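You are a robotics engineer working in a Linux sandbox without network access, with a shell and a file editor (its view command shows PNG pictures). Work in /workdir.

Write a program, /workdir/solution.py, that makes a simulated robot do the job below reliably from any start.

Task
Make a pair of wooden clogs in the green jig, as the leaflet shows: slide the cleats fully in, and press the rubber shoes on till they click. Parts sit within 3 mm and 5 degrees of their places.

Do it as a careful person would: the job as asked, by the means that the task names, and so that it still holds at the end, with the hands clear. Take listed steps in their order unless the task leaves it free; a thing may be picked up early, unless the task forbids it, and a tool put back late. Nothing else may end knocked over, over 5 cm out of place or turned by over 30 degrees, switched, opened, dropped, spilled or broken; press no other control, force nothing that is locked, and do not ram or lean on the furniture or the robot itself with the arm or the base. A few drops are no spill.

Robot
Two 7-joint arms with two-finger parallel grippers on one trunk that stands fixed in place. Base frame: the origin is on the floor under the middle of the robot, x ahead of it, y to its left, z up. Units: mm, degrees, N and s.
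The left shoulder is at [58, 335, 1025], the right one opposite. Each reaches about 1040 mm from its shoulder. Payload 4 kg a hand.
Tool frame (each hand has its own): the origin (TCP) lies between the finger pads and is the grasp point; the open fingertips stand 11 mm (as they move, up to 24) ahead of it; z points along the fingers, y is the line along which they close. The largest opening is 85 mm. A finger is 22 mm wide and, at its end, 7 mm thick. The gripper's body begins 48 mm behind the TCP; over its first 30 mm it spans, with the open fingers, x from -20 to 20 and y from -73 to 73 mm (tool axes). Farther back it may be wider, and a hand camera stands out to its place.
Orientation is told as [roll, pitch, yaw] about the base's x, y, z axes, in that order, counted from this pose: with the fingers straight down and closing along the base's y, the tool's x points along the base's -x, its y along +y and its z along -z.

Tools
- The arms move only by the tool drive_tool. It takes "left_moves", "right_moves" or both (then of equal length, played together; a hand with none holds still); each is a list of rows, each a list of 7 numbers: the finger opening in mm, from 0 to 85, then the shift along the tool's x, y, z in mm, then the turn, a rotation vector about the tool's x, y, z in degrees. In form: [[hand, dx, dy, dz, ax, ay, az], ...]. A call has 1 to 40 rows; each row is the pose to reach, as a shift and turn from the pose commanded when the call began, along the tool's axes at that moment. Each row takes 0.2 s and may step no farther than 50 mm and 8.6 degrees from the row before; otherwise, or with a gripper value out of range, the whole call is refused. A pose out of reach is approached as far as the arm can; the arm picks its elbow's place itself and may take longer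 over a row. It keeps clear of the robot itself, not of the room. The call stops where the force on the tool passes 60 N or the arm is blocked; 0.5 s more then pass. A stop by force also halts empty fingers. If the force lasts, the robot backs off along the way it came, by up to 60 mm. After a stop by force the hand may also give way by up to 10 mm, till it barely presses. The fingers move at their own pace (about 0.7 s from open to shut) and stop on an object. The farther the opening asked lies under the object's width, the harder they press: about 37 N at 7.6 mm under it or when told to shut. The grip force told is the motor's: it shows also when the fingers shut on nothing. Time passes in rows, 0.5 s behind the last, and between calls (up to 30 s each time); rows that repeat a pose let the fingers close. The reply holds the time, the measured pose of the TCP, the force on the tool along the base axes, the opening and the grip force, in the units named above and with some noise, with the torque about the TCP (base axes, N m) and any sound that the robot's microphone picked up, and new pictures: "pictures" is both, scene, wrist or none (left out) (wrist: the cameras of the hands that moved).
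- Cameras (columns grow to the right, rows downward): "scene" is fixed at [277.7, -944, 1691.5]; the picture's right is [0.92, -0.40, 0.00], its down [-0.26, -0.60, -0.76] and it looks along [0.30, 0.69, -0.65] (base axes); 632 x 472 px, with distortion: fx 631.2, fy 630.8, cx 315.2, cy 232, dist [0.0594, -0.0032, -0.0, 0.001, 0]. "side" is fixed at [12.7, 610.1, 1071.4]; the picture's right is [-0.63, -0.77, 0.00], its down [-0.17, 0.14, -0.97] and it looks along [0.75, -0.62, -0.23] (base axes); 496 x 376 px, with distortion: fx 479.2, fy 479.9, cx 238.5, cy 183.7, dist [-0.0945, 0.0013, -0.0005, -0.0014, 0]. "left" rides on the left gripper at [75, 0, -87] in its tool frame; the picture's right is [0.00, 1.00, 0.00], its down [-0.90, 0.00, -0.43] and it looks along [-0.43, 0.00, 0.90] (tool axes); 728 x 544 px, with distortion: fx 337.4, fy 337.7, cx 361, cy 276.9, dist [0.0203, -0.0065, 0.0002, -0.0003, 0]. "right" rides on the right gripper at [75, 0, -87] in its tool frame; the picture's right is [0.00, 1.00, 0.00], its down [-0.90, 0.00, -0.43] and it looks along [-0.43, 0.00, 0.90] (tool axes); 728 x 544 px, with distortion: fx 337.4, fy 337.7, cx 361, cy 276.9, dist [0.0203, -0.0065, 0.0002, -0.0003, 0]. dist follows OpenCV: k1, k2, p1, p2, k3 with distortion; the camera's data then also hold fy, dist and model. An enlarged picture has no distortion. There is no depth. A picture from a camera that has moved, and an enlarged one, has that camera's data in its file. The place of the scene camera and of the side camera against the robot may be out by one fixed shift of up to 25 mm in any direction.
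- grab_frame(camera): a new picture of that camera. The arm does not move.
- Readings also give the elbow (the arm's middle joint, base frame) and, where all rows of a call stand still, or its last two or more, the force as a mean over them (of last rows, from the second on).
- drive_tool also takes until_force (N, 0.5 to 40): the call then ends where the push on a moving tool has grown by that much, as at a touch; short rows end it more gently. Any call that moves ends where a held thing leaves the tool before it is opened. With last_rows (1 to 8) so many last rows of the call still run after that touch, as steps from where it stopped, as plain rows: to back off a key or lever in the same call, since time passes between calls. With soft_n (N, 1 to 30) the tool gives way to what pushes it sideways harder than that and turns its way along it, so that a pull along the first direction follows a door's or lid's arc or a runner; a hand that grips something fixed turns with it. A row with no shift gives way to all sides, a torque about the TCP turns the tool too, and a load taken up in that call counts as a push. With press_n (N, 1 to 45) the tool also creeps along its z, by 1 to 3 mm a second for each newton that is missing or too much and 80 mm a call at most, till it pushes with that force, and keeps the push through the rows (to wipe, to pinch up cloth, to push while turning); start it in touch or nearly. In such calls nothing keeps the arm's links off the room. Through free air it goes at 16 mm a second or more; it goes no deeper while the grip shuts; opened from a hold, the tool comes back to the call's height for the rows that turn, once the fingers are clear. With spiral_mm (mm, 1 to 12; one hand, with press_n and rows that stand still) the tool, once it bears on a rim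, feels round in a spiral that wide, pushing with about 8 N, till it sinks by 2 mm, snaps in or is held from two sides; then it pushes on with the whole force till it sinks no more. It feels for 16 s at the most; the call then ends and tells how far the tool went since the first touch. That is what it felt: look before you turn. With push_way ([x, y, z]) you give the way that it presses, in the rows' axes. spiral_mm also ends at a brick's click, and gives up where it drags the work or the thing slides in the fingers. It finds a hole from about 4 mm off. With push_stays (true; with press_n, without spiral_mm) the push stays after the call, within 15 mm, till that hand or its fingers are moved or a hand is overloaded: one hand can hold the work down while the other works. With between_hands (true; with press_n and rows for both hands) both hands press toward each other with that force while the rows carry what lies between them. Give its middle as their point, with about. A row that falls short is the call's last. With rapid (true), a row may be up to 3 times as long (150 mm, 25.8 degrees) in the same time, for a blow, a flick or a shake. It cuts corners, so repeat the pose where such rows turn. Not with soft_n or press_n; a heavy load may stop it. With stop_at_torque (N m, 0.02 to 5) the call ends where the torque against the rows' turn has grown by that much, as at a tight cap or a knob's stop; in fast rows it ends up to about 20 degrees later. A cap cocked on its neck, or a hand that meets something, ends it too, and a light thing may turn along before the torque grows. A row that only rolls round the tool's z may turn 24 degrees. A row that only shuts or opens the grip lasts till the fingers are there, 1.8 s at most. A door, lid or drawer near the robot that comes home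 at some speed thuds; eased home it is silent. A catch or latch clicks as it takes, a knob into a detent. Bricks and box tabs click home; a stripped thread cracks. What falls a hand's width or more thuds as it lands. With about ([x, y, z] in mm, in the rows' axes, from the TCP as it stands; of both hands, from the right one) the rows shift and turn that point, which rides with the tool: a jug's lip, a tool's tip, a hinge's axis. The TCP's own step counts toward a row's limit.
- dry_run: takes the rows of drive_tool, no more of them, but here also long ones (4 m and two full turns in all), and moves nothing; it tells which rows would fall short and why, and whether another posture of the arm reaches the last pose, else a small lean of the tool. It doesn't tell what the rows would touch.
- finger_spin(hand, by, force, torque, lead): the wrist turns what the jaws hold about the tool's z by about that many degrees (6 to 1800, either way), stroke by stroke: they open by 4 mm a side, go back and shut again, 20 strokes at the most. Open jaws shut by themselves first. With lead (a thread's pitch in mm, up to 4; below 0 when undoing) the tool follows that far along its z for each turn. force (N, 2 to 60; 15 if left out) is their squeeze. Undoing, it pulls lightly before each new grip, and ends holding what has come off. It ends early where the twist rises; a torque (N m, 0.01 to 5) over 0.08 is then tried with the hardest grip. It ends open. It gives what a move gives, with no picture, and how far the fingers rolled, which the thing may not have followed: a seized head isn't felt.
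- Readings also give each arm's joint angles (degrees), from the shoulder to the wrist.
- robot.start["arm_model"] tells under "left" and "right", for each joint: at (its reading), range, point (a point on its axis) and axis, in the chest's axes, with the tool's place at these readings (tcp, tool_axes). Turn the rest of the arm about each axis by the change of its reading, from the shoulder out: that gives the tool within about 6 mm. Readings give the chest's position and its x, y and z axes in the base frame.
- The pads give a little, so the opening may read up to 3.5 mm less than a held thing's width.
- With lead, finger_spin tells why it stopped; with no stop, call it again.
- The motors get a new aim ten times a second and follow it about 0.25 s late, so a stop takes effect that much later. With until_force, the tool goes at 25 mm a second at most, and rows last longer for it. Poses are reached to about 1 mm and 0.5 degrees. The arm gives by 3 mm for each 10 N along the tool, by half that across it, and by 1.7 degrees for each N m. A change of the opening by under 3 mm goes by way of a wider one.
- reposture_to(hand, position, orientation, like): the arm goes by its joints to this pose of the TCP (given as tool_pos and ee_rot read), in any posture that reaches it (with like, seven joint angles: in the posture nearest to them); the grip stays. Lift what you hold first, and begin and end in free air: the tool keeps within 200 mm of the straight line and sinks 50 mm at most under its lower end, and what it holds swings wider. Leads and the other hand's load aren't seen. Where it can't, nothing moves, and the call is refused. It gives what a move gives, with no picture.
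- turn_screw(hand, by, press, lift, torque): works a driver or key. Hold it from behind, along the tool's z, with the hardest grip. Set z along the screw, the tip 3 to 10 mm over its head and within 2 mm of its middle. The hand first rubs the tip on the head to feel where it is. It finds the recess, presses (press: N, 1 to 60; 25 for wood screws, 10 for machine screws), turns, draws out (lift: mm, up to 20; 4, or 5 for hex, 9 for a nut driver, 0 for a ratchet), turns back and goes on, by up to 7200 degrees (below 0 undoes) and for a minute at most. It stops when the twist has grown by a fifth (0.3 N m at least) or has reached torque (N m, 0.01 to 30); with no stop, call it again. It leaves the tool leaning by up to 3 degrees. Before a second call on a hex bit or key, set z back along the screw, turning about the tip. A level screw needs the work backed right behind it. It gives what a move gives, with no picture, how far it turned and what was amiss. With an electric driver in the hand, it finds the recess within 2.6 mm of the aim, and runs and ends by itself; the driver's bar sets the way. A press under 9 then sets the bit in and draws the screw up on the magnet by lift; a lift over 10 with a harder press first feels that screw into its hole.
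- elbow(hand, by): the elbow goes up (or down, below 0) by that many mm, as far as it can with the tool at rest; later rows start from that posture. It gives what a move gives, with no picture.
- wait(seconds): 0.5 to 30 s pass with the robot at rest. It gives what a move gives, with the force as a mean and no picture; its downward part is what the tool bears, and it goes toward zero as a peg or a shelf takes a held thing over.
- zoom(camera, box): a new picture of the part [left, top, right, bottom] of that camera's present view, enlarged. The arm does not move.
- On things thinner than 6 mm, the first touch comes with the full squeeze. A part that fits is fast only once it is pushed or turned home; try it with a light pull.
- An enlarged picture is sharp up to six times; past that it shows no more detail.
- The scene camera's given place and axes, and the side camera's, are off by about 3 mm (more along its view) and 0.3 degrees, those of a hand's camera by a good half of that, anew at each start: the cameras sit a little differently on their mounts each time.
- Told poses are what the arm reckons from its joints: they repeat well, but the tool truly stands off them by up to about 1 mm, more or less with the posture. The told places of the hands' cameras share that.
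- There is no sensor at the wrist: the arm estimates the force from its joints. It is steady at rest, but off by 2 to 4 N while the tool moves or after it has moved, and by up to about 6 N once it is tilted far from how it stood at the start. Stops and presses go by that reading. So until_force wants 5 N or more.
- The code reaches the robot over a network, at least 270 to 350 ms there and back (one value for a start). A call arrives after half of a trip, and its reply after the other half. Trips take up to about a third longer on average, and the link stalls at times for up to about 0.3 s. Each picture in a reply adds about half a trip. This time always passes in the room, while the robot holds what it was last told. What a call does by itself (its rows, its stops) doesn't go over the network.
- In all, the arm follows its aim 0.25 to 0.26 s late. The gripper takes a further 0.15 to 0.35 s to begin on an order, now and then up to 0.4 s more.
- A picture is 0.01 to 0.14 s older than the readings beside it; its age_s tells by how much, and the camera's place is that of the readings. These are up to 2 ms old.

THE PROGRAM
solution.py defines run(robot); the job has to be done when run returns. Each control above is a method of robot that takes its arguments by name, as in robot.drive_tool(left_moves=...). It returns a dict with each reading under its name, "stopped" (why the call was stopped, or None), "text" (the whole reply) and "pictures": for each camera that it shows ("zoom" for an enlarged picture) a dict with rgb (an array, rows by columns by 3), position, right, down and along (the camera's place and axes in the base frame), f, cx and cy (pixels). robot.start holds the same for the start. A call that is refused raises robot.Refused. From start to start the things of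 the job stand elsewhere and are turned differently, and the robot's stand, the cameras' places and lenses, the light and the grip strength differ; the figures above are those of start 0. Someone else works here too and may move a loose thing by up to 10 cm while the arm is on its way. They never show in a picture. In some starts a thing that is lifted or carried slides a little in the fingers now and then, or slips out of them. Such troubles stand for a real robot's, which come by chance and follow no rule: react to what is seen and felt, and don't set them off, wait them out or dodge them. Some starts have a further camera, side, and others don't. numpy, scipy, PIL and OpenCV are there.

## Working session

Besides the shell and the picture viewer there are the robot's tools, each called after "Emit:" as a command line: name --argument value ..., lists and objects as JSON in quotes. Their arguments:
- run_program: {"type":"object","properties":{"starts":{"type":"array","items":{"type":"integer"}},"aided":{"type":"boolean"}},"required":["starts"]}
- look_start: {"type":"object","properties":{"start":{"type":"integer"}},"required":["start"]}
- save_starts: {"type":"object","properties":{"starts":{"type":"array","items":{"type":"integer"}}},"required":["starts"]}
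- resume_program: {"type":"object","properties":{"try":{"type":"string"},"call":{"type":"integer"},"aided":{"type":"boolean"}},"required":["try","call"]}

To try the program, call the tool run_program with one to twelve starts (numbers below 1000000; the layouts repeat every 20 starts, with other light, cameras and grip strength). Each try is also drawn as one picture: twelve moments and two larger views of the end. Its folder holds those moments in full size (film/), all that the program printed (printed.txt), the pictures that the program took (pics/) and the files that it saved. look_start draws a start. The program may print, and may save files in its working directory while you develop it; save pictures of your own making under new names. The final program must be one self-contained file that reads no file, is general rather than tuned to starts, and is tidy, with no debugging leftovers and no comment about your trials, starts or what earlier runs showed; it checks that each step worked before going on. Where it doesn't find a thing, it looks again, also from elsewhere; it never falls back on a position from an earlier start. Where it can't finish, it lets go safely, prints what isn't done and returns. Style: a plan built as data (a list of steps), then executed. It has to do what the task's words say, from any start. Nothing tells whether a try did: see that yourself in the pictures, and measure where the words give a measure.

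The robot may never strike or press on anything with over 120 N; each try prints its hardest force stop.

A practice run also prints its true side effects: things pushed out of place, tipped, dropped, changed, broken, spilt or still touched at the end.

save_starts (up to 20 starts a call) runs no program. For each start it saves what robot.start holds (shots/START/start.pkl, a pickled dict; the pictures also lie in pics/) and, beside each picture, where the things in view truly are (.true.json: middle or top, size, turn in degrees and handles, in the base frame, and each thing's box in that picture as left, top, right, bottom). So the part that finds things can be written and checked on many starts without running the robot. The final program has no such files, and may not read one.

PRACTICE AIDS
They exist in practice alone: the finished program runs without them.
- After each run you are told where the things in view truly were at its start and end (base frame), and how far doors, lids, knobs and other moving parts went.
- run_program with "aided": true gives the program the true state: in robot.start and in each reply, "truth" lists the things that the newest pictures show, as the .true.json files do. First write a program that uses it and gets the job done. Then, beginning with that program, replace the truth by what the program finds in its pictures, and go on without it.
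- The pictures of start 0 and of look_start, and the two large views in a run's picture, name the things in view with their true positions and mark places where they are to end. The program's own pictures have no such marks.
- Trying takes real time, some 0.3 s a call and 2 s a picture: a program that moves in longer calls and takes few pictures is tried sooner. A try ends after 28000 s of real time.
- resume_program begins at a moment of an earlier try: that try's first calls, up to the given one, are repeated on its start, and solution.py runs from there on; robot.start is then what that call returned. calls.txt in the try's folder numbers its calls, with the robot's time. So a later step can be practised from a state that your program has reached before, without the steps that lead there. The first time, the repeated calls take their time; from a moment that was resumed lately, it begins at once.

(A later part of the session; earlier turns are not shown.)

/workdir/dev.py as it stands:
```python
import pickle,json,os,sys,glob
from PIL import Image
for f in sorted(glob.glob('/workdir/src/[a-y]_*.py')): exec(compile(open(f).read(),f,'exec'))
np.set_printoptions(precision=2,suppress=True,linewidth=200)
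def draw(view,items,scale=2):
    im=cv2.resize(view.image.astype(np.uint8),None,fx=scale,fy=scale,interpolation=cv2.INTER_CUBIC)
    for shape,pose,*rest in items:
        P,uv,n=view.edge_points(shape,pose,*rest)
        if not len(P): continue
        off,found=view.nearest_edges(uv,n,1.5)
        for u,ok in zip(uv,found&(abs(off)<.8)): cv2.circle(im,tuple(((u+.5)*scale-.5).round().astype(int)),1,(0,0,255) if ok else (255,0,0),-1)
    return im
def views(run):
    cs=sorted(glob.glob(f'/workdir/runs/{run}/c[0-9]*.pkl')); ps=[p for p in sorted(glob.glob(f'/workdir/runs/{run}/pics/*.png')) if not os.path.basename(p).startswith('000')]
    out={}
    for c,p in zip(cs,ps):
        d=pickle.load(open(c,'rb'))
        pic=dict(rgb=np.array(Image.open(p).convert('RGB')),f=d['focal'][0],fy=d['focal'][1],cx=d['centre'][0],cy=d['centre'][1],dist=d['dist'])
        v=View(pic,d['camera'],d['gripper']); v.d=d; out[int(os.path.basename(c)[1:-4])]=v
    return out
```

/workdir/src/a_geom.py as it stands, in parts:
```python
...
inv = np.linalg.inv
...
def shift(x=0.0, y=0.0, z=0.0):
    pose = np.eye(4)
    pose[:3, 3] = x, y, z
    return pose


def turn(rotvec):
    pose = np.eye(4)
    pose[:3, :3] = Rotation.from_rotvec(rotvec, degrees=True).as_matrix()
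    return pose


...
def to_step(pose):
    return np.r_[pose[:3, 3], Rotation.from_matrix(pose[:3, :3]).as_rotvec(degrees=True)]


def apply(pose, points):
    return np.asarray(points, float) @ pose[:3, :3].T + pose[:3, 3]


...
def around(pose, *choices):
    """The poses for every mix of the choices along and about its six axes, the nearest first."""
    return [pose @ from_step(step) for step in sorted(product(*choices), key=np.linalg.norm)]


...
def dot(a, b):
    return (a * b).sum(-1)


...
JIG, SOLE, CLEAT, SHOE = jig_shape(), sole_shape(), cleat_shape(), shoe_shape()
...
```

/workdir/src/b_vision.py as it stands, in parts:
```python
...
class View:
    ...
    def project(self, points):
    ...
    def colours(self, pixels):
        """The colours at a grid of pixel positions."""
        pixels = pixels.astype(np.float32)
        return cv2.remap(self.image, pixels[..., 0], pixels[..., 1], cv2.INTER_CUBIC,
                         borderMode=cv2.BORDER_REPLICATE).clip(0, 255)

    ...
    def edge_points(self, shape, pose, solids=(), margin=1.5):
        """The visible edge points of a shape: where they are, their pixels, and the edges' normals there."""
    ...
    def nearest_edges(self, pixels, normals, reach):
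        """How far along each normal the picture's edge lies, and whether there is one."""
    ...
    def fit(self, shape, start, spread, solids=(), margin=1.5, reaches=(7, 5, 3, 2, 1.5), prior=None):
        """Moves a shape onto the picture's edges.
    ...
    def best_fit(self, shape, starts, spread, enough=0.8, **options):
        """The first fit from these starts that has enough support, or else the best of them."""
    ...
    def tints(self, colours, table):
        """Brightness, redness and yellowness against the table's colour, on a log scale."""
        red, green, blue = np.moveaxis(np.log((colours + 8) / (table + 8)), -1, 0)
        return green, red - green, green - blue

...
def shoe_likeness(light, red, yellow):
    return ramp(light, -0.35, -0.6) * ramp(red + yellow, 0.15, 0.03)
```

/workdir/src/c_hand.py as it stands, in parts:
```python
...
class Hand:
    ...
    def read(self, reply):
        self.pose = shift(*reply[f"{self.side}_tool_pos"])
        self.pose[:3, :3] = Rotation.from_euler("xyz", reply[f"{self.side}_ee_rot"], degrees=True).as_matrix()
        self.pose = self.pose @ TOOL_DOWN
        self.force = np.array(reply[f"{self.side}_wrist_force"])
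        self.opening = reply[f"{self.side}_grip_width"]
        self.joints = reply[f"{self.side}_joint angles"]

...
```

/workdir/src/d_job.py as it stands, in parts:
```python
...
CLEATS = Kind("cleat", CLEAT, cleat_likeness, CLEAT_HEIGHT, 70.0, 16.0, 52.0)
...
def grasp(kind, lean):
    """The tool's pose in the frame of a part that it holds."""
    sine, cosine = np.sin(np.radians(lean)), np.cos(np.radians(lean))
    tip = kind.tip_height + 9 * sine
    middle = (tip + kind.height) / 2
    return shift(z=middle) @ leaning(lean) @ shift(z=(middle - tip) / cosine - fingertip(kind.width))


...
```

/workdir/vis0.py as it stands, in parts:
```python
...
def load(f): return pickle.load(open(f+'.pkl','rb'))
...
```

```bash
cd /workdir; cut -c1-200 runs/009_start7/printed.txt | head -120
```

```text
[130] ===== right far cleat
[132] detect cleat [(632.2, -264.4, 746.2, -2.9, 1.0, 82, True), (632.8, -253.6, 746.9, -3.1, 0.68, 82, False)]
[134] detect cleat [(632.0, -263.6, 747.6, -3.5, 1.0, 82, True), (632.7, -250.5, 747.1, -3.1, 0.68, 82, False), (645.4, -264.1, 743.7, -2.9, 0.71, 82, False)]
[136] detect cleat [(631.9, -263.8, 748.3, -3.2, 0.96, 192, True)]
[138] take 69.8 [ 0.32 -0.2  -0.64  0.1   0.1   0.02] lean 15
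[140]   in hand [ 0.13 -0.03  0.23  0.02 -0.3   0.02] 0.91 192
[140]   jig [706.99 -20.58 739.01  -0.07   0.07  -0.05] 0.83 133
[140]   measure sole [  0.21 -47.34  24.73  -0.01   0.    -0.24] 1.0 101
[142] down [ 0.39 73.49 -0.42] [-1.4 -0.7  2.7]
[144]   in hand [-2.55 -0.   -2.11 -0.02  2.91 -0.01] 0.82 192
[144]   jig [706.81 -20.44 738.88  -0.    -0.03  -0.02] 0.78 108
[144]   measure sole [  0.32 -47.22  24.72   0.    -0.    -0.36] 0.9 95
[144]   resting [-1.85  0.04  0.16  0.02  3.31  0.  ] 0.86 192
[144] rest [-1.06 73.49 -0.04] [-0.4 -1.2  2.8]
[147] ready [-1.96 73.7   0.06] [0.4 0.2 2.8]
[148] slide [-2.11 65.06  0.16] [ 0.7 -0.7  2. ] [ 0.1 -0.  -1.2]
[149] slide [-1.88 54.35  0.06] [ 0.2 -1.2  2.7] [-0.14 -0.65 -1.1 ]
[150] slide [-1.98  3.65 -0.04] [-0.1 -1.3  2. ] [-0.1  -0.35 -1.  ]
[151] home [-2.01 -0.63  0.26] [-1.9 -5.5  3.1] [-0.05  3.25 -1.3 ]
[155]   jig [706.99 -20.64 738.85  -0.1    0.03  -0.01] 0.95 205
[155]   measure cleat [ 46.04 -47.08  34.91  -0.13  -0.02  -0.18] 0.78 158
[155] CHECK [-0.28  0.43  0.19 -0.13 -0.02  0.17] 0.78
[156] ===== right near shoe
[157] detect shoe [(758.7, -271.0, 747.5, -3.0, 0.9, 131, True), (695.4, -268.0, 748.1, -2.9, 1.0, 131, False), (759.8, -257.0, 746.8, -3.1, 0.68, 131, False), (696.5, -253.4, 747.2, -3.0, 0.67, 131, 
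[159] detect shoe [(757.6, -270.4, 747.4, -3.1, 1.0, 94, True), (694.2, -267.0, 747.4, -3.1, 1.0, 131, True), (758.0, -256.3, 745.6, -3.1, 0.66, 94, False), (693.1, -271.8, 745.4, -3.2, 0.64, 131, Fal
[161] detect shoe [(757.4, -270.6, 747.2, -3.1, 0.93, 131, True), (757.5, -257.0, 744.4, -3.1, 0.66, 131, False)]
[163] take 75.7 [ 0.29  0.16 -0.44 -0.08  0.1  -0.08] lean 15
[165]   in hand [-0.13 -0.    0.01 -0.04  0.92 -0.12] 0.95 131
[165]   jig [706.92 -20.65 738.84  -0.18  -0.05  -0.  ] 0.96 162
[165]   measure cleat [-45.93 -47.17  34.75   0.01  -0.    -0.26] 0.87 158
[166] ready [ 0.24 -0.33 13.21] [-0.3  0.1 -1. ]
[167] press [ 0.34 -0.77 10.81] [-0.5 -0.5  0.8] [-0.28 -0.66 -0.75] False
[168] press [ 0.24 -0.38  7.91] [ 1.1 -0.1 -0.5] [-0.18 -0.26  0.15] False
[169] press [ 0.04 -0.45  7.11] [-0.5 -0.2  1.2] [ 0.02 -0.36 -1.05] False
[170] press [-0.16 -0.55  4.41] [0.5 0.1 0.4] [ 0.22 -0.46 -0.35] False
[171] press [-0.17 -0.46  1.81] [-0.2  0.7  0.9] [ 0.22 -0.36  0.25] False
[172] NOTE ['heard: snap']
[172] press [-0.5   0.03  0.7 ] [-0.9 -0.7  2. ] [ 0.52  0.14 -1.65] False
[173] press [-0.4 -0.   0.5] [-1.5 -0.9  5.8] [ 0.42  0.14 -4.45] False
[174] press [-0.26 -0.    0.41] [-3.4 -1.6 10.5] [-0.43 -0.31 -7.35] False
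[175] press [-0.26  0.07  0.42] [-1.9 -1.  12.9] [ -2.03  -1.01 -10.35] False
[176] press [-0.3   0.07  0.43] [-1.9 -0.7 16.7] [ -2.88  -1.51 -13.35] False
[177] press [-0.33  0.17  0.34] [-1.7 -0.4 20.2] [ -3.73  -1.76 -16.25] False
[178] press [-0.46  0.23  0.35] [-2.1  0.  24.5] [ -4.38  -1.86 -19.25] False
[179] press [-0.5   0.33  0.26] [-1.8 -0.7 29.3] [ -5.33  -1.76 -22.15] False
[180] press [-0.1   0.23 -0.12] [-1.  -0.8 31.9] [ -6.53  -2.21 -24.75] False
[181] press [ 0.3   0.2  -0.41] [-1.3 -0.4 34.9] [ -7.33  -2.61 -27.45] False
[182] press [ 0.74  0.1  -1.28] [-1.  -0.1 38. ] [ -8.28  -2.71 -29.55] False
[186]   jig [707.25 -20.45 739.28  -0.11  -0.02   0.  ] 0.92 319
[186]   measure shoe [-45.71 -47.55  56.52   0.06  -1.74  -0.09] 0.77 131
[186] CHECK [ 0.22 -0.38 -0.23  0.06 -1.74  0.17] 0.77
[187] ===== right far shoe
[188] detect shoe [(695.3, -268.1, 748.4, -3.2, 1.0, 131, False), (696.4, -253.7, 747.5, -3.1, 0.67, 131, False)]
[190] detect shoe [(695.0, -268.0, 750.0, -3.0, 1.0, 94, False), (695.7, -255.6, 749.6, -2.9, 0.69, 94, False), (695.0, -268.0, 750.2, -3.0, 1.0, 94, False)]
[192] detect shoe [(695.5, -267.3, 747.4, -3.1, 0.82, 131, False), (696.5, -253.4, 747.0, -3.1, 0.69, 131, False)]
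[194] detect shoe [(695.9, -268.1, 746.9, -3.0, 1.0, 141, False), (669.5, -66.6, 749.4, -0.3, 0.67, 94, False), (696.7, -250.6, 747.5, -3.0, 0.61, 141, False), (695.6, -271.7, 747.7, -2.9, 0.74, 141, 
[196] detect shoe [(695.6, -266.8, 746.7, -3.0, 0.99, 141, False), (695.1, -271.2, 747.8, -3.0, 0.84, 141, False), (696.0, -257.3, 747.3, -3.0, 0.62, 141, False)]
right far shoe: no shoe is in sight and in reach
[196] TROUBLE no shoe is in sight and in reach
[199] detect shoe [(695.5, -268.0, 748.4, -3.3, 0.95, 131, True), (696.6, -253.7, 747.4, -3.2, 0.67, 131, False)]
[201] detect shoe [(694.9, -267.4, 747.6, -3.1, 0.99, 94, True), (695.4, -253.5, 746.3, -3.2, 0.66, 94, False)]
[203] detect shoe [(652.9, -316.5, 746.2, -8.3, 0.82, 76, True)]
[205] detect shoe [(653.4, -318.2, 747.4, -8.6, 0.91, 131, True)]
[207] take 75.7 [ 0.8  -0.63 -0.43 -0.13  0.2   0.11] lean 15
[209]   in hand [ 0.05 -0.05  0.08 -0.05  1.21 -0.  ] 0.95 131
[209]   jig [706.73 -20.64 738.82  -0.11   0.06  -0.05] 0.84 215
[209]   measure cleat [ 46.8  -47.15  34.91   0.     0.    -0.26] 0.89 158
[210] ready [ 0.13 -0.07 13.49] [ 0.6 -0.2 -0.6]
[211] press [ 0.34 -0.17 10.59] [-0.2  0.1 -0.1] [-0.24 -0.11 -0.46] False
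[212] press [ 0.34 -0.28  8.69] [ 0.2 -0.5  0.7] [-0.24 -0.21 -0.56] False
[213] press [ 0.34 -0.28  7.69] [ 0.3 -1.9  2.3] [-0.24 -0.21 -1.56] False
[214] press [ 0.67 -0.25  4.48] [-0.7 -0.1  0.5] [-0.64 -0.21 -0.36] False
[215] press [ 0.08 -0.26  2.78] [-1.  -0.5  1.3] [-0.04 -0.21 -0.66] False
[216] press [ 0.31 -0.46  1.39] [-2.  -1.9  3.7] [-0.24 -0.41 -2.26] False
[217] NOTE ['heard: snap']
[217] press [-0.49  0.05  0.67] [-4.8 -1.6  6. ] [ 0.46  0.09 -4.56] False
[218] press [-0.65  0.01  0.59] [-2.3 -0.9  9.2] [-1.64 -0.71 -7.46] False
[219] press [-0.79  0.08  0.6 ] [-0.8 -0.1 11.1] [ -2.59  -1.06 -10.46] False
[220] press [-1.12  0.08  0.61] [-0.9  0.2 14.7] [ -2.59  -1.11 -13.46] False
[221] press [-1.02  0.08  0.51] [-2.6 -0.4 18.2] [ -3.14  -1.01 -16.36] False
[222] press [-1.12  0.08  0.52] [-2.2 -0.6 22.2] [ -4.24  -1.21 -19.36] False
[223] press [-1.25  0.09  0.53] [-0.5 -0.4 24.8] [ -5.14  -1.51 -22.36] False
[224] press [-1.12  0.09  0.44] [-2.1 -0.9 28.4] [ -5.49  -1.71 -25.26] False
[225] press [-0.88  0.05  0.16] [ 0.  -0.4 31.3] [ -6.64  -2.16 -27.96] False
[226] press [-0.12 -0.06 -0.13] [-1.9 -0.2 35.2] [ -7.34  -2.46 -30.66] False
[230]   jig [707.   -20.66 738.94  -0.07   0.07  -0.06] 0.87 212
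[230]   measure shoe [ 47.48 -47.01  58.18  -0.21  -1.83   0.13] 0.98 131
[230] CHECK [ 0.68  0.15  1.27 -0.21 -1.83  0.39] 0.98
[231] ===== left near shoe
[233] detect shoe [(775.4, 216.3, 748.0, 5.3, 0.73, 131, True), (713.4, 209.9, 746.8, 5.5, 0.88, 131, True), (777.1, 203.0, 747.2, 5.3, 0.64, 131, False), (714.4, 196.9, 747.2, 5.3, 0.64, 131, False)]
[235] detect shoe [(712.4, 209.4, 746.5, 5.2, 1.0, 94, True), (775.5, 215.2, 748.4, 5.3, 1.0, 94, True), (776.6, 202.3, 749.3, 5.3, 0.63, 94, False), (713.2, 195.4, 744.5, 5.3, 0.67, 94, False), (777.
[237] detect shoe [(712.6, 209.6, 747.2, 4.9, 0.88, 131, True), (775.6, 215.4, 748.0, 5.2, 0.99, 94, True), (713.3, 196.6, 745.6, 5.0, 0.66, 131, False), (776.6, 202.7, 748.8, 5.2, 0.64, 94, False)]
[239] take 75.7 [-0.05 -0.26 -0.73 -0.04  0.1   0.15] lean 15
[241]   in hand [-0.94  0.38 -1.06  0.11  1.58  0.25] 0.87 131
[241]   jig [707.03 -19.2  738.56   0.12  -0.06   0.11] 0.9 175
[241]   measure cleat [-45.94  47.13  34.9    0.    -0.    -0.03] 0.86 158
[242] ready [-0.18  0.11 12.96] [ 0.1  0.2 -0.6]
[243] press [ 0.22 -0.2   9.76] [0.7 0.  0.4] [-0.33  0.24  0.23] False
[244] press [-0.38  0.5   7.86] [ 0.1 -0.4  0.2] [ 0.27 -0.46  0.13] False
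[245] press [-0.19  0.36  6.86] [-0.1 -0.3  1.6] [ 0.07 -0.36 -0.87] False
[246] press [-0.49  0.49  3.86] [ 0.   0.1 -0.4] [ 0.37 -0.46  0.13] False
[247] press [-0.29  0.09  2.36] [-0.8  0.4  0.1] [ 0.17 -0.06 -0.37] False
[248] press [-0.39 -0.02  0.56] [-1.4 -0.4  2.7] [ 0.27  0.04 -1.57] False
[249] NOTE ['heard: snap']
[249] press [-0.99  0.05 -0.44] [-2.  -0.2  7.4] [ 0.87 -0.06 -3.57] False
[250] press [-0.89  0.05 -0.54] [-2.6  0.2 10.3] [-0.23 -0.16 -6.47] False
[251] press [-0.99  0.01 -0.53] [-2.5  0.  13.7] [-1.33 -0.06 -9.47] False
[252] press [-0.95  0.01 -0.63] [-1.8  0.2 17.6] [ -2.58  -0.06 -12.37] False
[253] press [-1.05  0.01 -0.61] [-0.1  0.1 21.1] [ -3.28   0.04 -15.37] False
[254] press [-1.05  0.01 -0.71] [-1.2  0.8 25.7] [ -3.33   0.09 -18.27] False
[255] press [-0.9  -0.02 -0.79] [-0.8  0.8 29.3] [ -3.93   0.49 -21.17] False
[256] press [-0.43  0.18 -1.08] [-1.9  1.3 32.3] [ -4.73   0.69 -23.87] False
[257] press [ 0.11  0.14 -1.37] [-2.7  2.  35.2] [ -6.08   1.34 -26.57] False
[258] press [ 0.22  0.2  -1.45] [-1.  -0.2 36.7] [ -7.43   2.24 -29.47] False
[262]   jig [706.9  -19.28 739.16   0.02  -0.08   0.07] 0.9 313
[262]   measure shoe [-45.59  47.25  56.76  -0.04  -1.36  -0.2 ] 0.88 131
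[262] CHECK [ 0.35  0.12 -0.14 -0.04 -1.36 -0.17] 0.88
[263] ===== left far shoe
[264] detect shoe [(776.5, 215.3, 746.7, 5.5, 0.9, 131, True), (777.2, 202.8, 747.4, 5.3, 0.64, 131, False)]
[266] detect shoe [(775.1, 215.8, 746.7, 5.1, 0.92, 94, True), (776.0, 202.0, 744.9, 5.0, 0.64, 94, False), (776.6, 194.8, 744.8, 4.9, 0.61, 94, False)]
```

View /workdir/runs/009_start7/film.png

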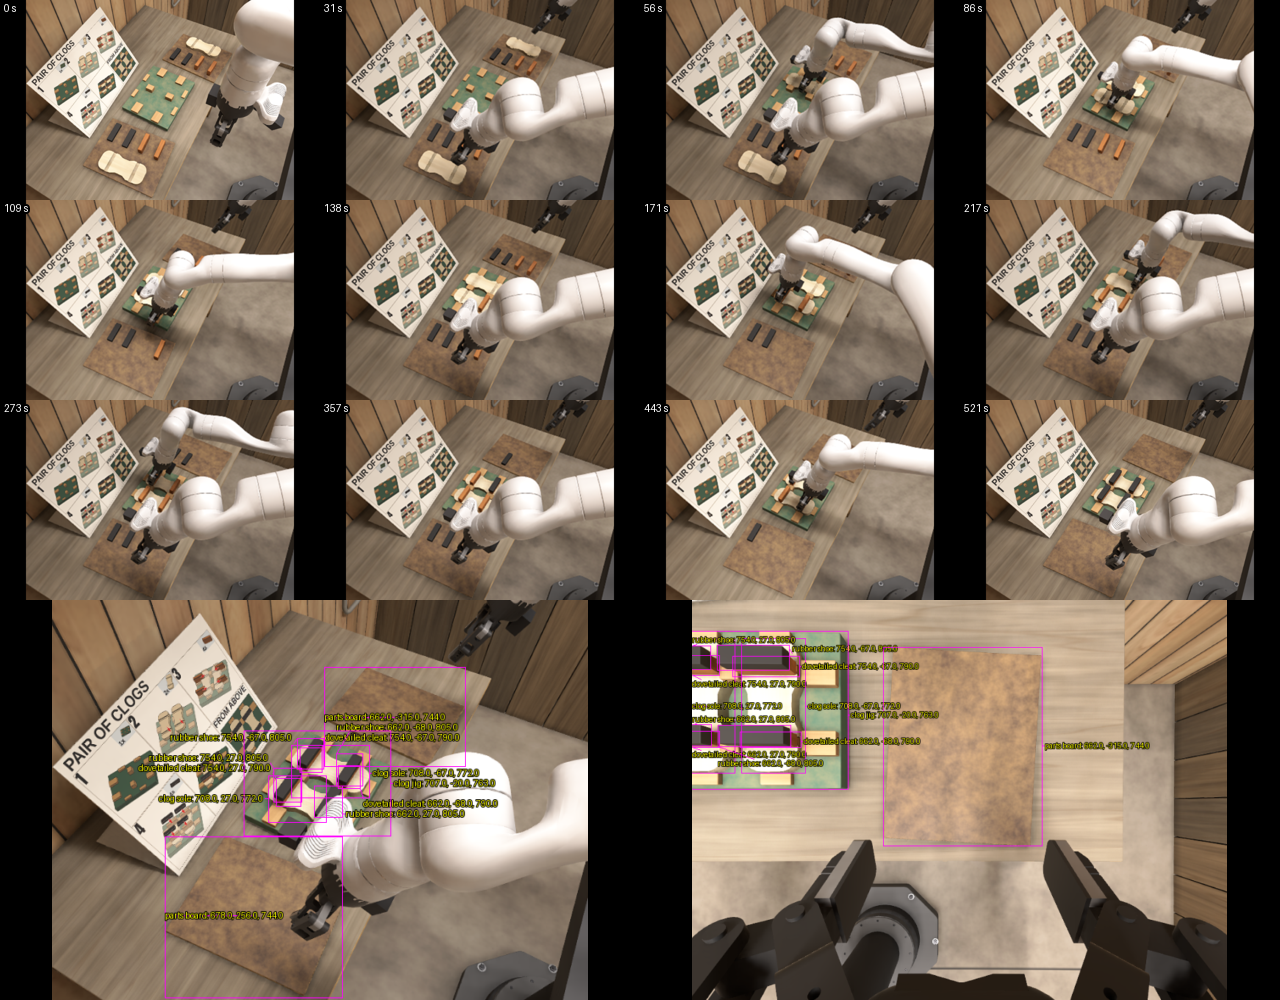

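```bash
cd /workdir && ls runs/009_start7/ | grep -c pkl; ls runs/009_start7/pics | grep png | head -5; ls runs/009_start7/c*.pkl | wc -l;  ls runs/009_start7/pics/*.png | wc -l; python3 - <<'EOF'
from PIL import Image
import glob
fs=[glob.glob(f'/workdir/runs/009_start7/v{n}_*.jpg')[0] for n in (140,144)]
W=Image.new('RGB',(1600,1200))
for k,f in enumerate(fs): W.paste(Image.open(f).crop((350,540,1150,840)).resize((1600,600),Image.LANCZOS),(0,600*k))
W.save('/tmp/m.png')
EOF
```

```text
37
163_right.png
165_right.png
168_right.png
172_right.png
177_right.png
32
32
```

View /tmp/m.png

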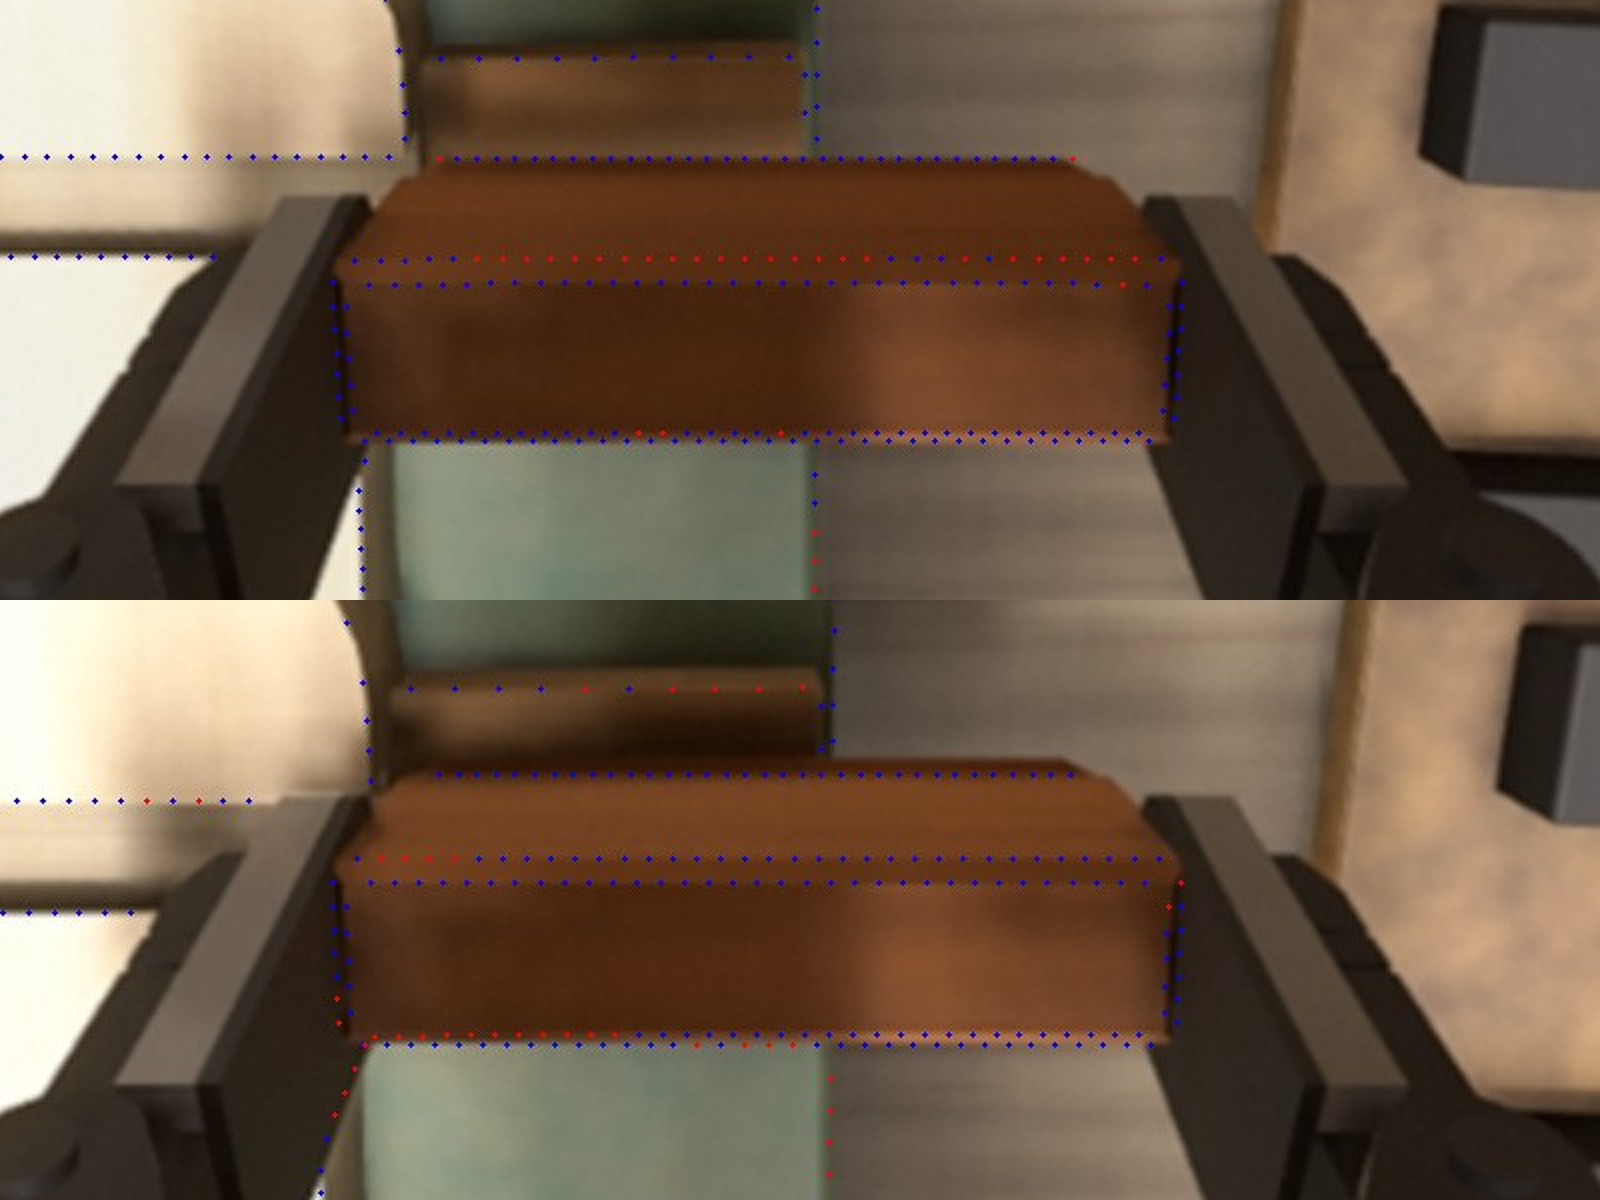

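```bash
cd /workdir && cat > t3.py <<'EOF'
exec(open('dev.py').read())
from scipy.optimize import least_squares
V=views('009_start7')
tab={'left':np.array([187.58,167.54,142.86]),'right':np.array([168.81,148.76,125.47])}
for n in (157,188,190,192,194,196,199):
    v=V[n]; f=v.fit(SHOE,shift(695.4,-267.6,747.5)@turn(Z*-3.1),(5,5,2,.3,.3,5))
    top=apply(f.pose,list(product((-4,0,4),range(-24,25,8),[13]))); col=v.colours(v.project(top)[None])
    print(n,f.support,np.median(col[0],0),np.median(v.tints(col,tab['right']),axis=(1,2)),shoe_likeness(*v.tints(col,tab['right'])).mean())
# shoe dims
obs=[(159,(757.6,-270.4,-3.1)),(159,(694.2,-267,-3.1)),(161,(757.4,-270.6,-3.1)),(199,(695.5,-268,-3.2)),(201,(695,-267.4,-3.1)),(205,(653.4,-318.2,-8.6)),(235,(712.4,209.4,5.2)),(235,(775.5,215.2,5.2)),(237,(712.6,209.6,5)),(237,(775.6,215.4,5.2)),(266,(775.1,215.8,5.1)),(268,(775.6,215.4,5.1))]
data=[]
for n,(x,y,a) in obs:
    v=V[n]; f=v.fit(SHOE,shift(x,y,747.3)@turn(Z*a),(5,5,2,.3,.3,5))
    P,uv,nn=v.edge_points(SHOE,f.pose); off,found=v.nearest_edges(uv,nn,2)
    own=apply(inv(f.pose),P); data.append((v,own[found],(uv+off[:,None]*nn)[found],nn[found],to_step(f.pose)[[0,1,5]]))
def res(p):
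    a,b,h,c,d,h0=p[:6]; out=[]
    for i,(v,own,uv,nn,_) in enumerate(data):
        x,y,yaw=p[6+3*i:9+3*i]; top=own[:,2]>6
        q=own*np.where(top[:,None],(a/10.8,b/37.8,0),(c/10.8,d/37.8,0)); q[:,2]=np.where(top,h,h0)
        out.append(dot(v.project(apply(shift(x,y,748.5)@turn(Z*yaw),q))-uv,nn))
    return np.r_[np.concatenate(out),(d-38)*10,(h0-0.2)*3]
r=least_squares(res,np.r_[10.8,37.8,12.8,10.8,37.8,.3,np.concatenate([d[4] for d in data])],loss='cauchy',f_scale=.4)
print(r.x[:6],np.median(abs(r.fun)))
EOF
python3 t3.py; python3 - <<'EOF'
from PIL import Image
import glob
W=Image.new('RGB',(1600,1200))
for k,n in enumerate((165,241)):
    exec(open('/workdir/dev.py').read()) if k==0 else 0
    v=views('009_start7')[n]
    W.paste(Image.fromarray((255*(v.image/255)**.6).astype('uint8')).crop((190,260,540,391)).resize((1600,600),Image.BICUBIC),(0,600*k))
W.save('/tmp/m.png')
EOF
```

```text
157 0.95 [101.    94.31  91.09] [-0.43 -0.06 -0.13] 0.31349843463684046
188 1.0 [97.84 91.02 87.8 ] [-0.46 -0.06 -0.13] 0.4344265305308167
190 1.0 [99.53 92.79 89.96] [-0.44 -0.06 -0.13] 0.3976882707370449
192 0.825 [100.27  93.4   89.96] [-0.44 -0.05 -0.13] 0.3413407507556921
194 0.9954954954954955 [100.73  94.    91.57] [-0.43 -0.06 -0.13] 0.30270235035766074
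196 0.990990990990991 [96.37 89.75 86.87] [-0.47 -0.05 -0.13] 0.4949814824957804
199 0.95 [91.8  85.46 82.4 ] [-0.52 -0.05 -0.13] 0.6710709190625724
[10.67 38.38  9.79 11.64 38.    0.23] 0.13957465925799548
```

View /tmp/m.png

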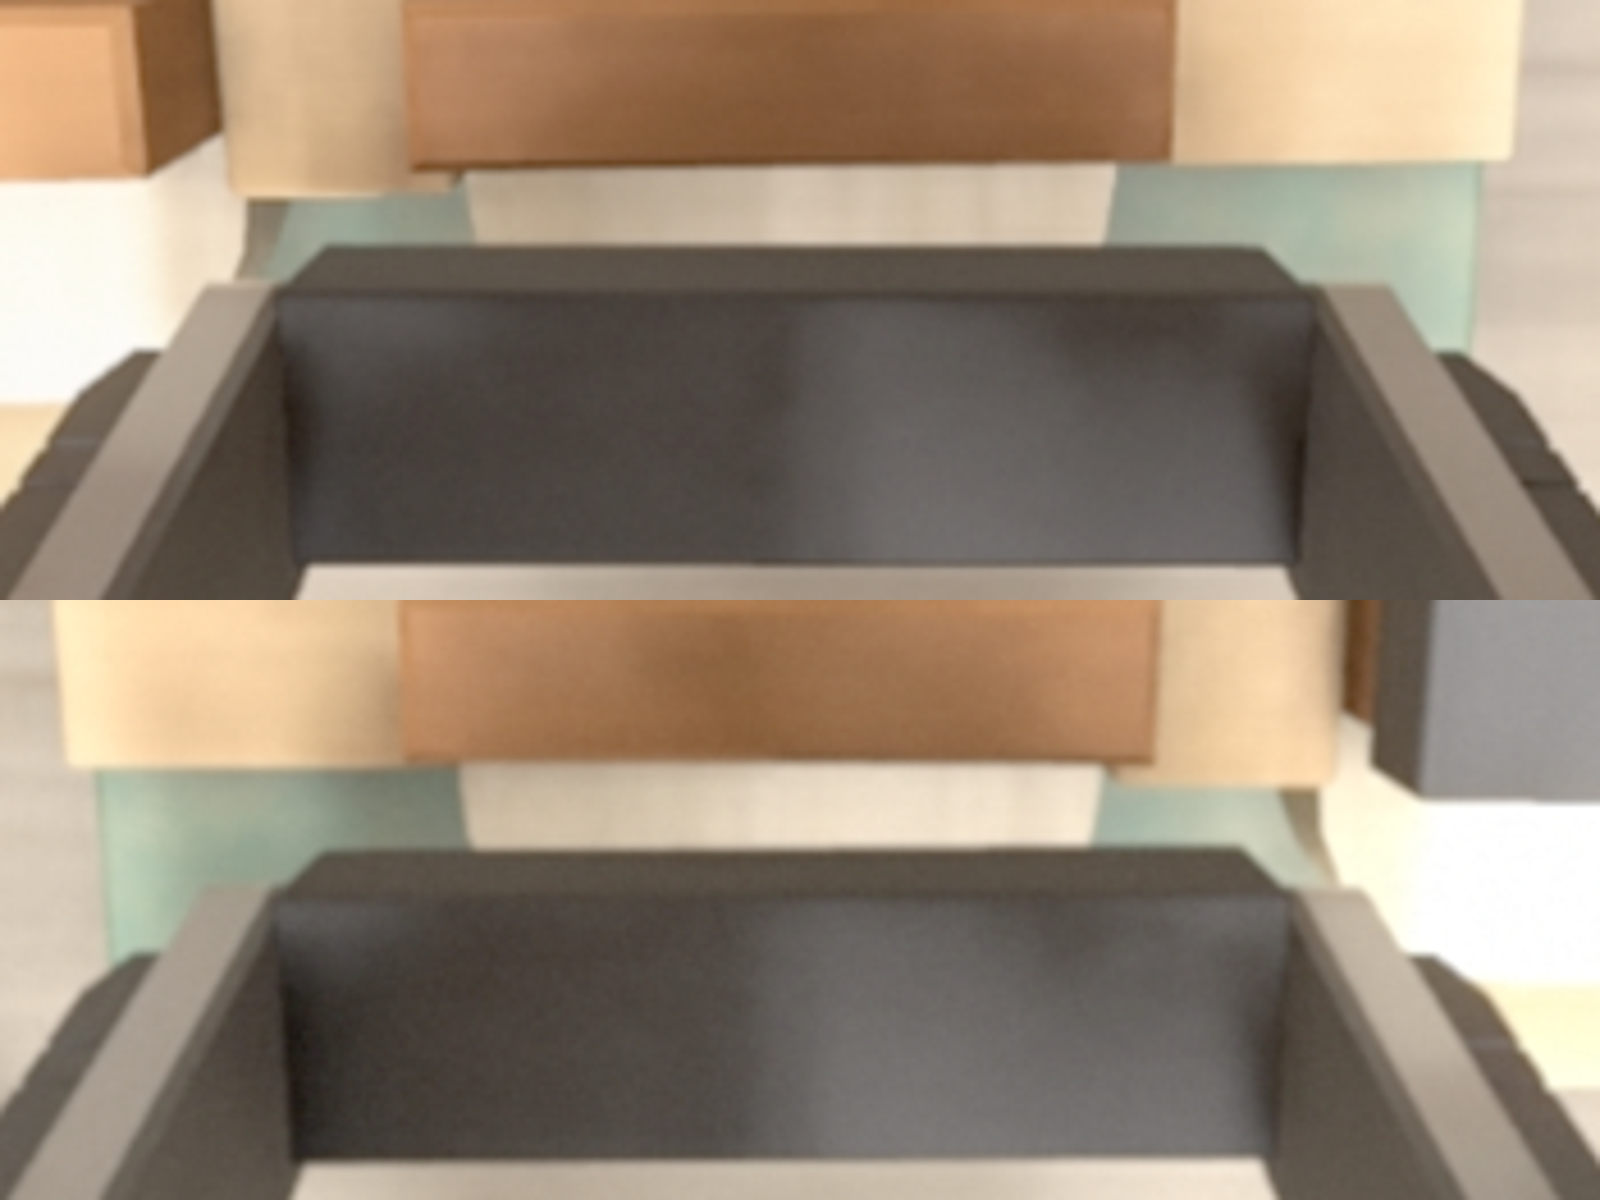

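```bash
cd /workdir && cat >> t3.py <<'EOF'
for z0 in (748,748.5,749):
  def res(p):
    a,b,h=p[:3]; out=[]
    for i,(v,own,uv,nn,_) in enumerate(data):
        x,y,yaw=p[3+3*i:6+3*i]; top=own[:,2]>6
        q=own*(a/10.8,b/37.8,0); q[:,2]=np.where(top,h,0.2)
        out.append(dot(v.project(apply(shift(x,y,z0)@turn(Z*yaw),q))-uv,nn))
    return np.concatenate(out)
  r=least_squares(res,np.r_[10.8,37.8,12.8,np.concatenate([d[4] for d in data])],loss='cauchy',f_scale=.4)
  print(z0,r.x[:3],np.median(abs(r.fun)))
# cleat shoulder
V8=views('008_start7')
for v in (V[140],V[144],V8[56],V8[82],V8[139]):
    nom=v.d['pose']@inv(grasp(CLEATS,15))
    f=v.best_fit(CLEAT,around(nom,[0],[0],[0,-1],[0],[0],[0]),(3,.5,3,.3,.3,.3),0.95,margin=-1.2)
    zs=np.arange(-3,12,.25); P=np.array([[(8,y,z) for y in range(-25,26,2)] for z in zs])
    prof=v.colours(v.project(apply(f.pose,P))).mean(1); g=np.linalg.norm(prof[4:]-prof[:-4],axis=1)
    print(round(f.support,2),[(float(zs[i+2]),round(float(g[i]),1)) for i in range(1,len(g)-1) if g[i]>g[i-1] and g[i]>=g[i+1] and g[i]>1.5])
EOF
python3 t3.py | tail -8; python3 - <<'EOF'
import json,glob
d=json.load(open('/workdir/shots/7/pics/000_scene.true.json'))
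for t in (d if isinstance(d,list) else d['things']): print({k:v for k,v in t.items() if k!='box'})
EOF
```

```text
748 [10.55 37.77 13.05] 0.18995428872427844
748.5 [10.52 37.68 12.97] 0.19337301468962556
749 [10.51 37.59 12.87] 0.19491851156057807
0.91 [(-2.25, 2.4), (0.5, 23.0), (6.25, 7.2), (7.25, 5.7), (8.75, 3.1)]
0.95 [(0.5, 7.7), (1.75, 6.4), (6.5, 16.5), (7.5, 15.6), (9.0, 11.5)]
0.85 [(0.5, 11.6), (7.5, 3.2), (8.75, 3.2), (9.75, 2.5)]
0.71 [(0.25, 7.5), (1.25, 6.7), (6.75, 8.9), (10.0, 2.2)]
0.75 [(1.25, 8.6), (6.25, 11.3), (10.0, 2.5)]
{'name': 'clog sole', 'centre': [673.0, 314.0, 757.0], 'size': [70.0, 170.0, 16.0], 'yaw': -85.0, 'tilt': 0, 'foot_top_z': [749.0, 765.0]}
{'name': 'dovetailed cleat', 'centre': [588.0, 198.0, 765.0], 'size': [70.0, 16.0, 32.0], 'yaw': -85.0, 'tilt': 0, 'foot_top_z': [749.0, 781.0]}
{'name': 'dovetailed cleat', 'centre': [651.0, 203.0, 765.0], 'size': [70.0, 16.0, 32.0], 'yaw': -85.0, 'tilt': 0, 'foot_top_z': [749.0, 781.0]}
{'name': 'clog sole', 'centre': [658.0, -373.0, 757.0], 'size': [70.0, 170.0, 16.0], 'yaw': -93.0, 'tilt': 0, 'foot_top_z': [749.0, 765.0]}
{'name': 'dovetailed cleat', 'centre': [569.0, -260.0, 765.0], 'size': [70.0, 16.0, 32.0], 'yaw': -93.0, 'tilt': 0, 'foot_top_z': [749.0, 781.0]}
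{'name': 'dovetailed cleat', 'centre': [632.0, -264.0, 765.0], 'size': [70.0, 16.0, 32.0], 'yaw': -93.0, 'tilt': 0, 'foot_top_z': [749.0, 781.0]}
{'name': 'rubber shoe', 'centre': [713.0, 209.0, 755.0], 'size': [76.0, 22.0, 13.0], 'yaw': -85.0, 'tilt': 0, 'foot_top_z': [749.0, 762.0]}
{'name': 'rubber shoe', 'centre': [776.0, 215.0, 755.0], 'size': [76.0, 22.0, 13.0], 'yaw': -85.0, 'tilt': 0, 'foot_top_z': [749.0, 762.0]}
{'name': 'rubber shoe', 'centre': [695.0, -267.0, 755.0], 'size': [76.0, 22.0, 13.0], 'yaw': -93.0, 'tilt': 0, 'foot_top_z': [749.0, 762.0]}
{'name': 'rubber shoe', 'centre': [758.0, -270.0, 755.0], 'size': [76.0, 22.0, 13.0], 'yaw': -93.0, 'tilt': 0, 'foot_top_z': [749.0, 762.0]}
{'name': 'parts board', 'centre': [662.0, -315.0, 744.0], 'size': [210.0, 270.0, 9.0], 'yaw': -93.0, 'tilt': 0, 'foot_top_z': [740.0, 749.0]}
{'name': 'parts board', 'centre': [678.0, 256.0, 744.0], 'size': [210.0, 270.0, 9.0], 'yaw': -85.0, 'tilt': 0, 'foot_top_z': [740.0, 749.0]}
{'name': 'clog jig', 'centre': [707.0, -20.0, 763.0], 'size': [260.0, 210.0, 46.0], 'yaw': -90.0, 'tilt': 0, 'foot_top_z': [740.0, 786.0]}
```

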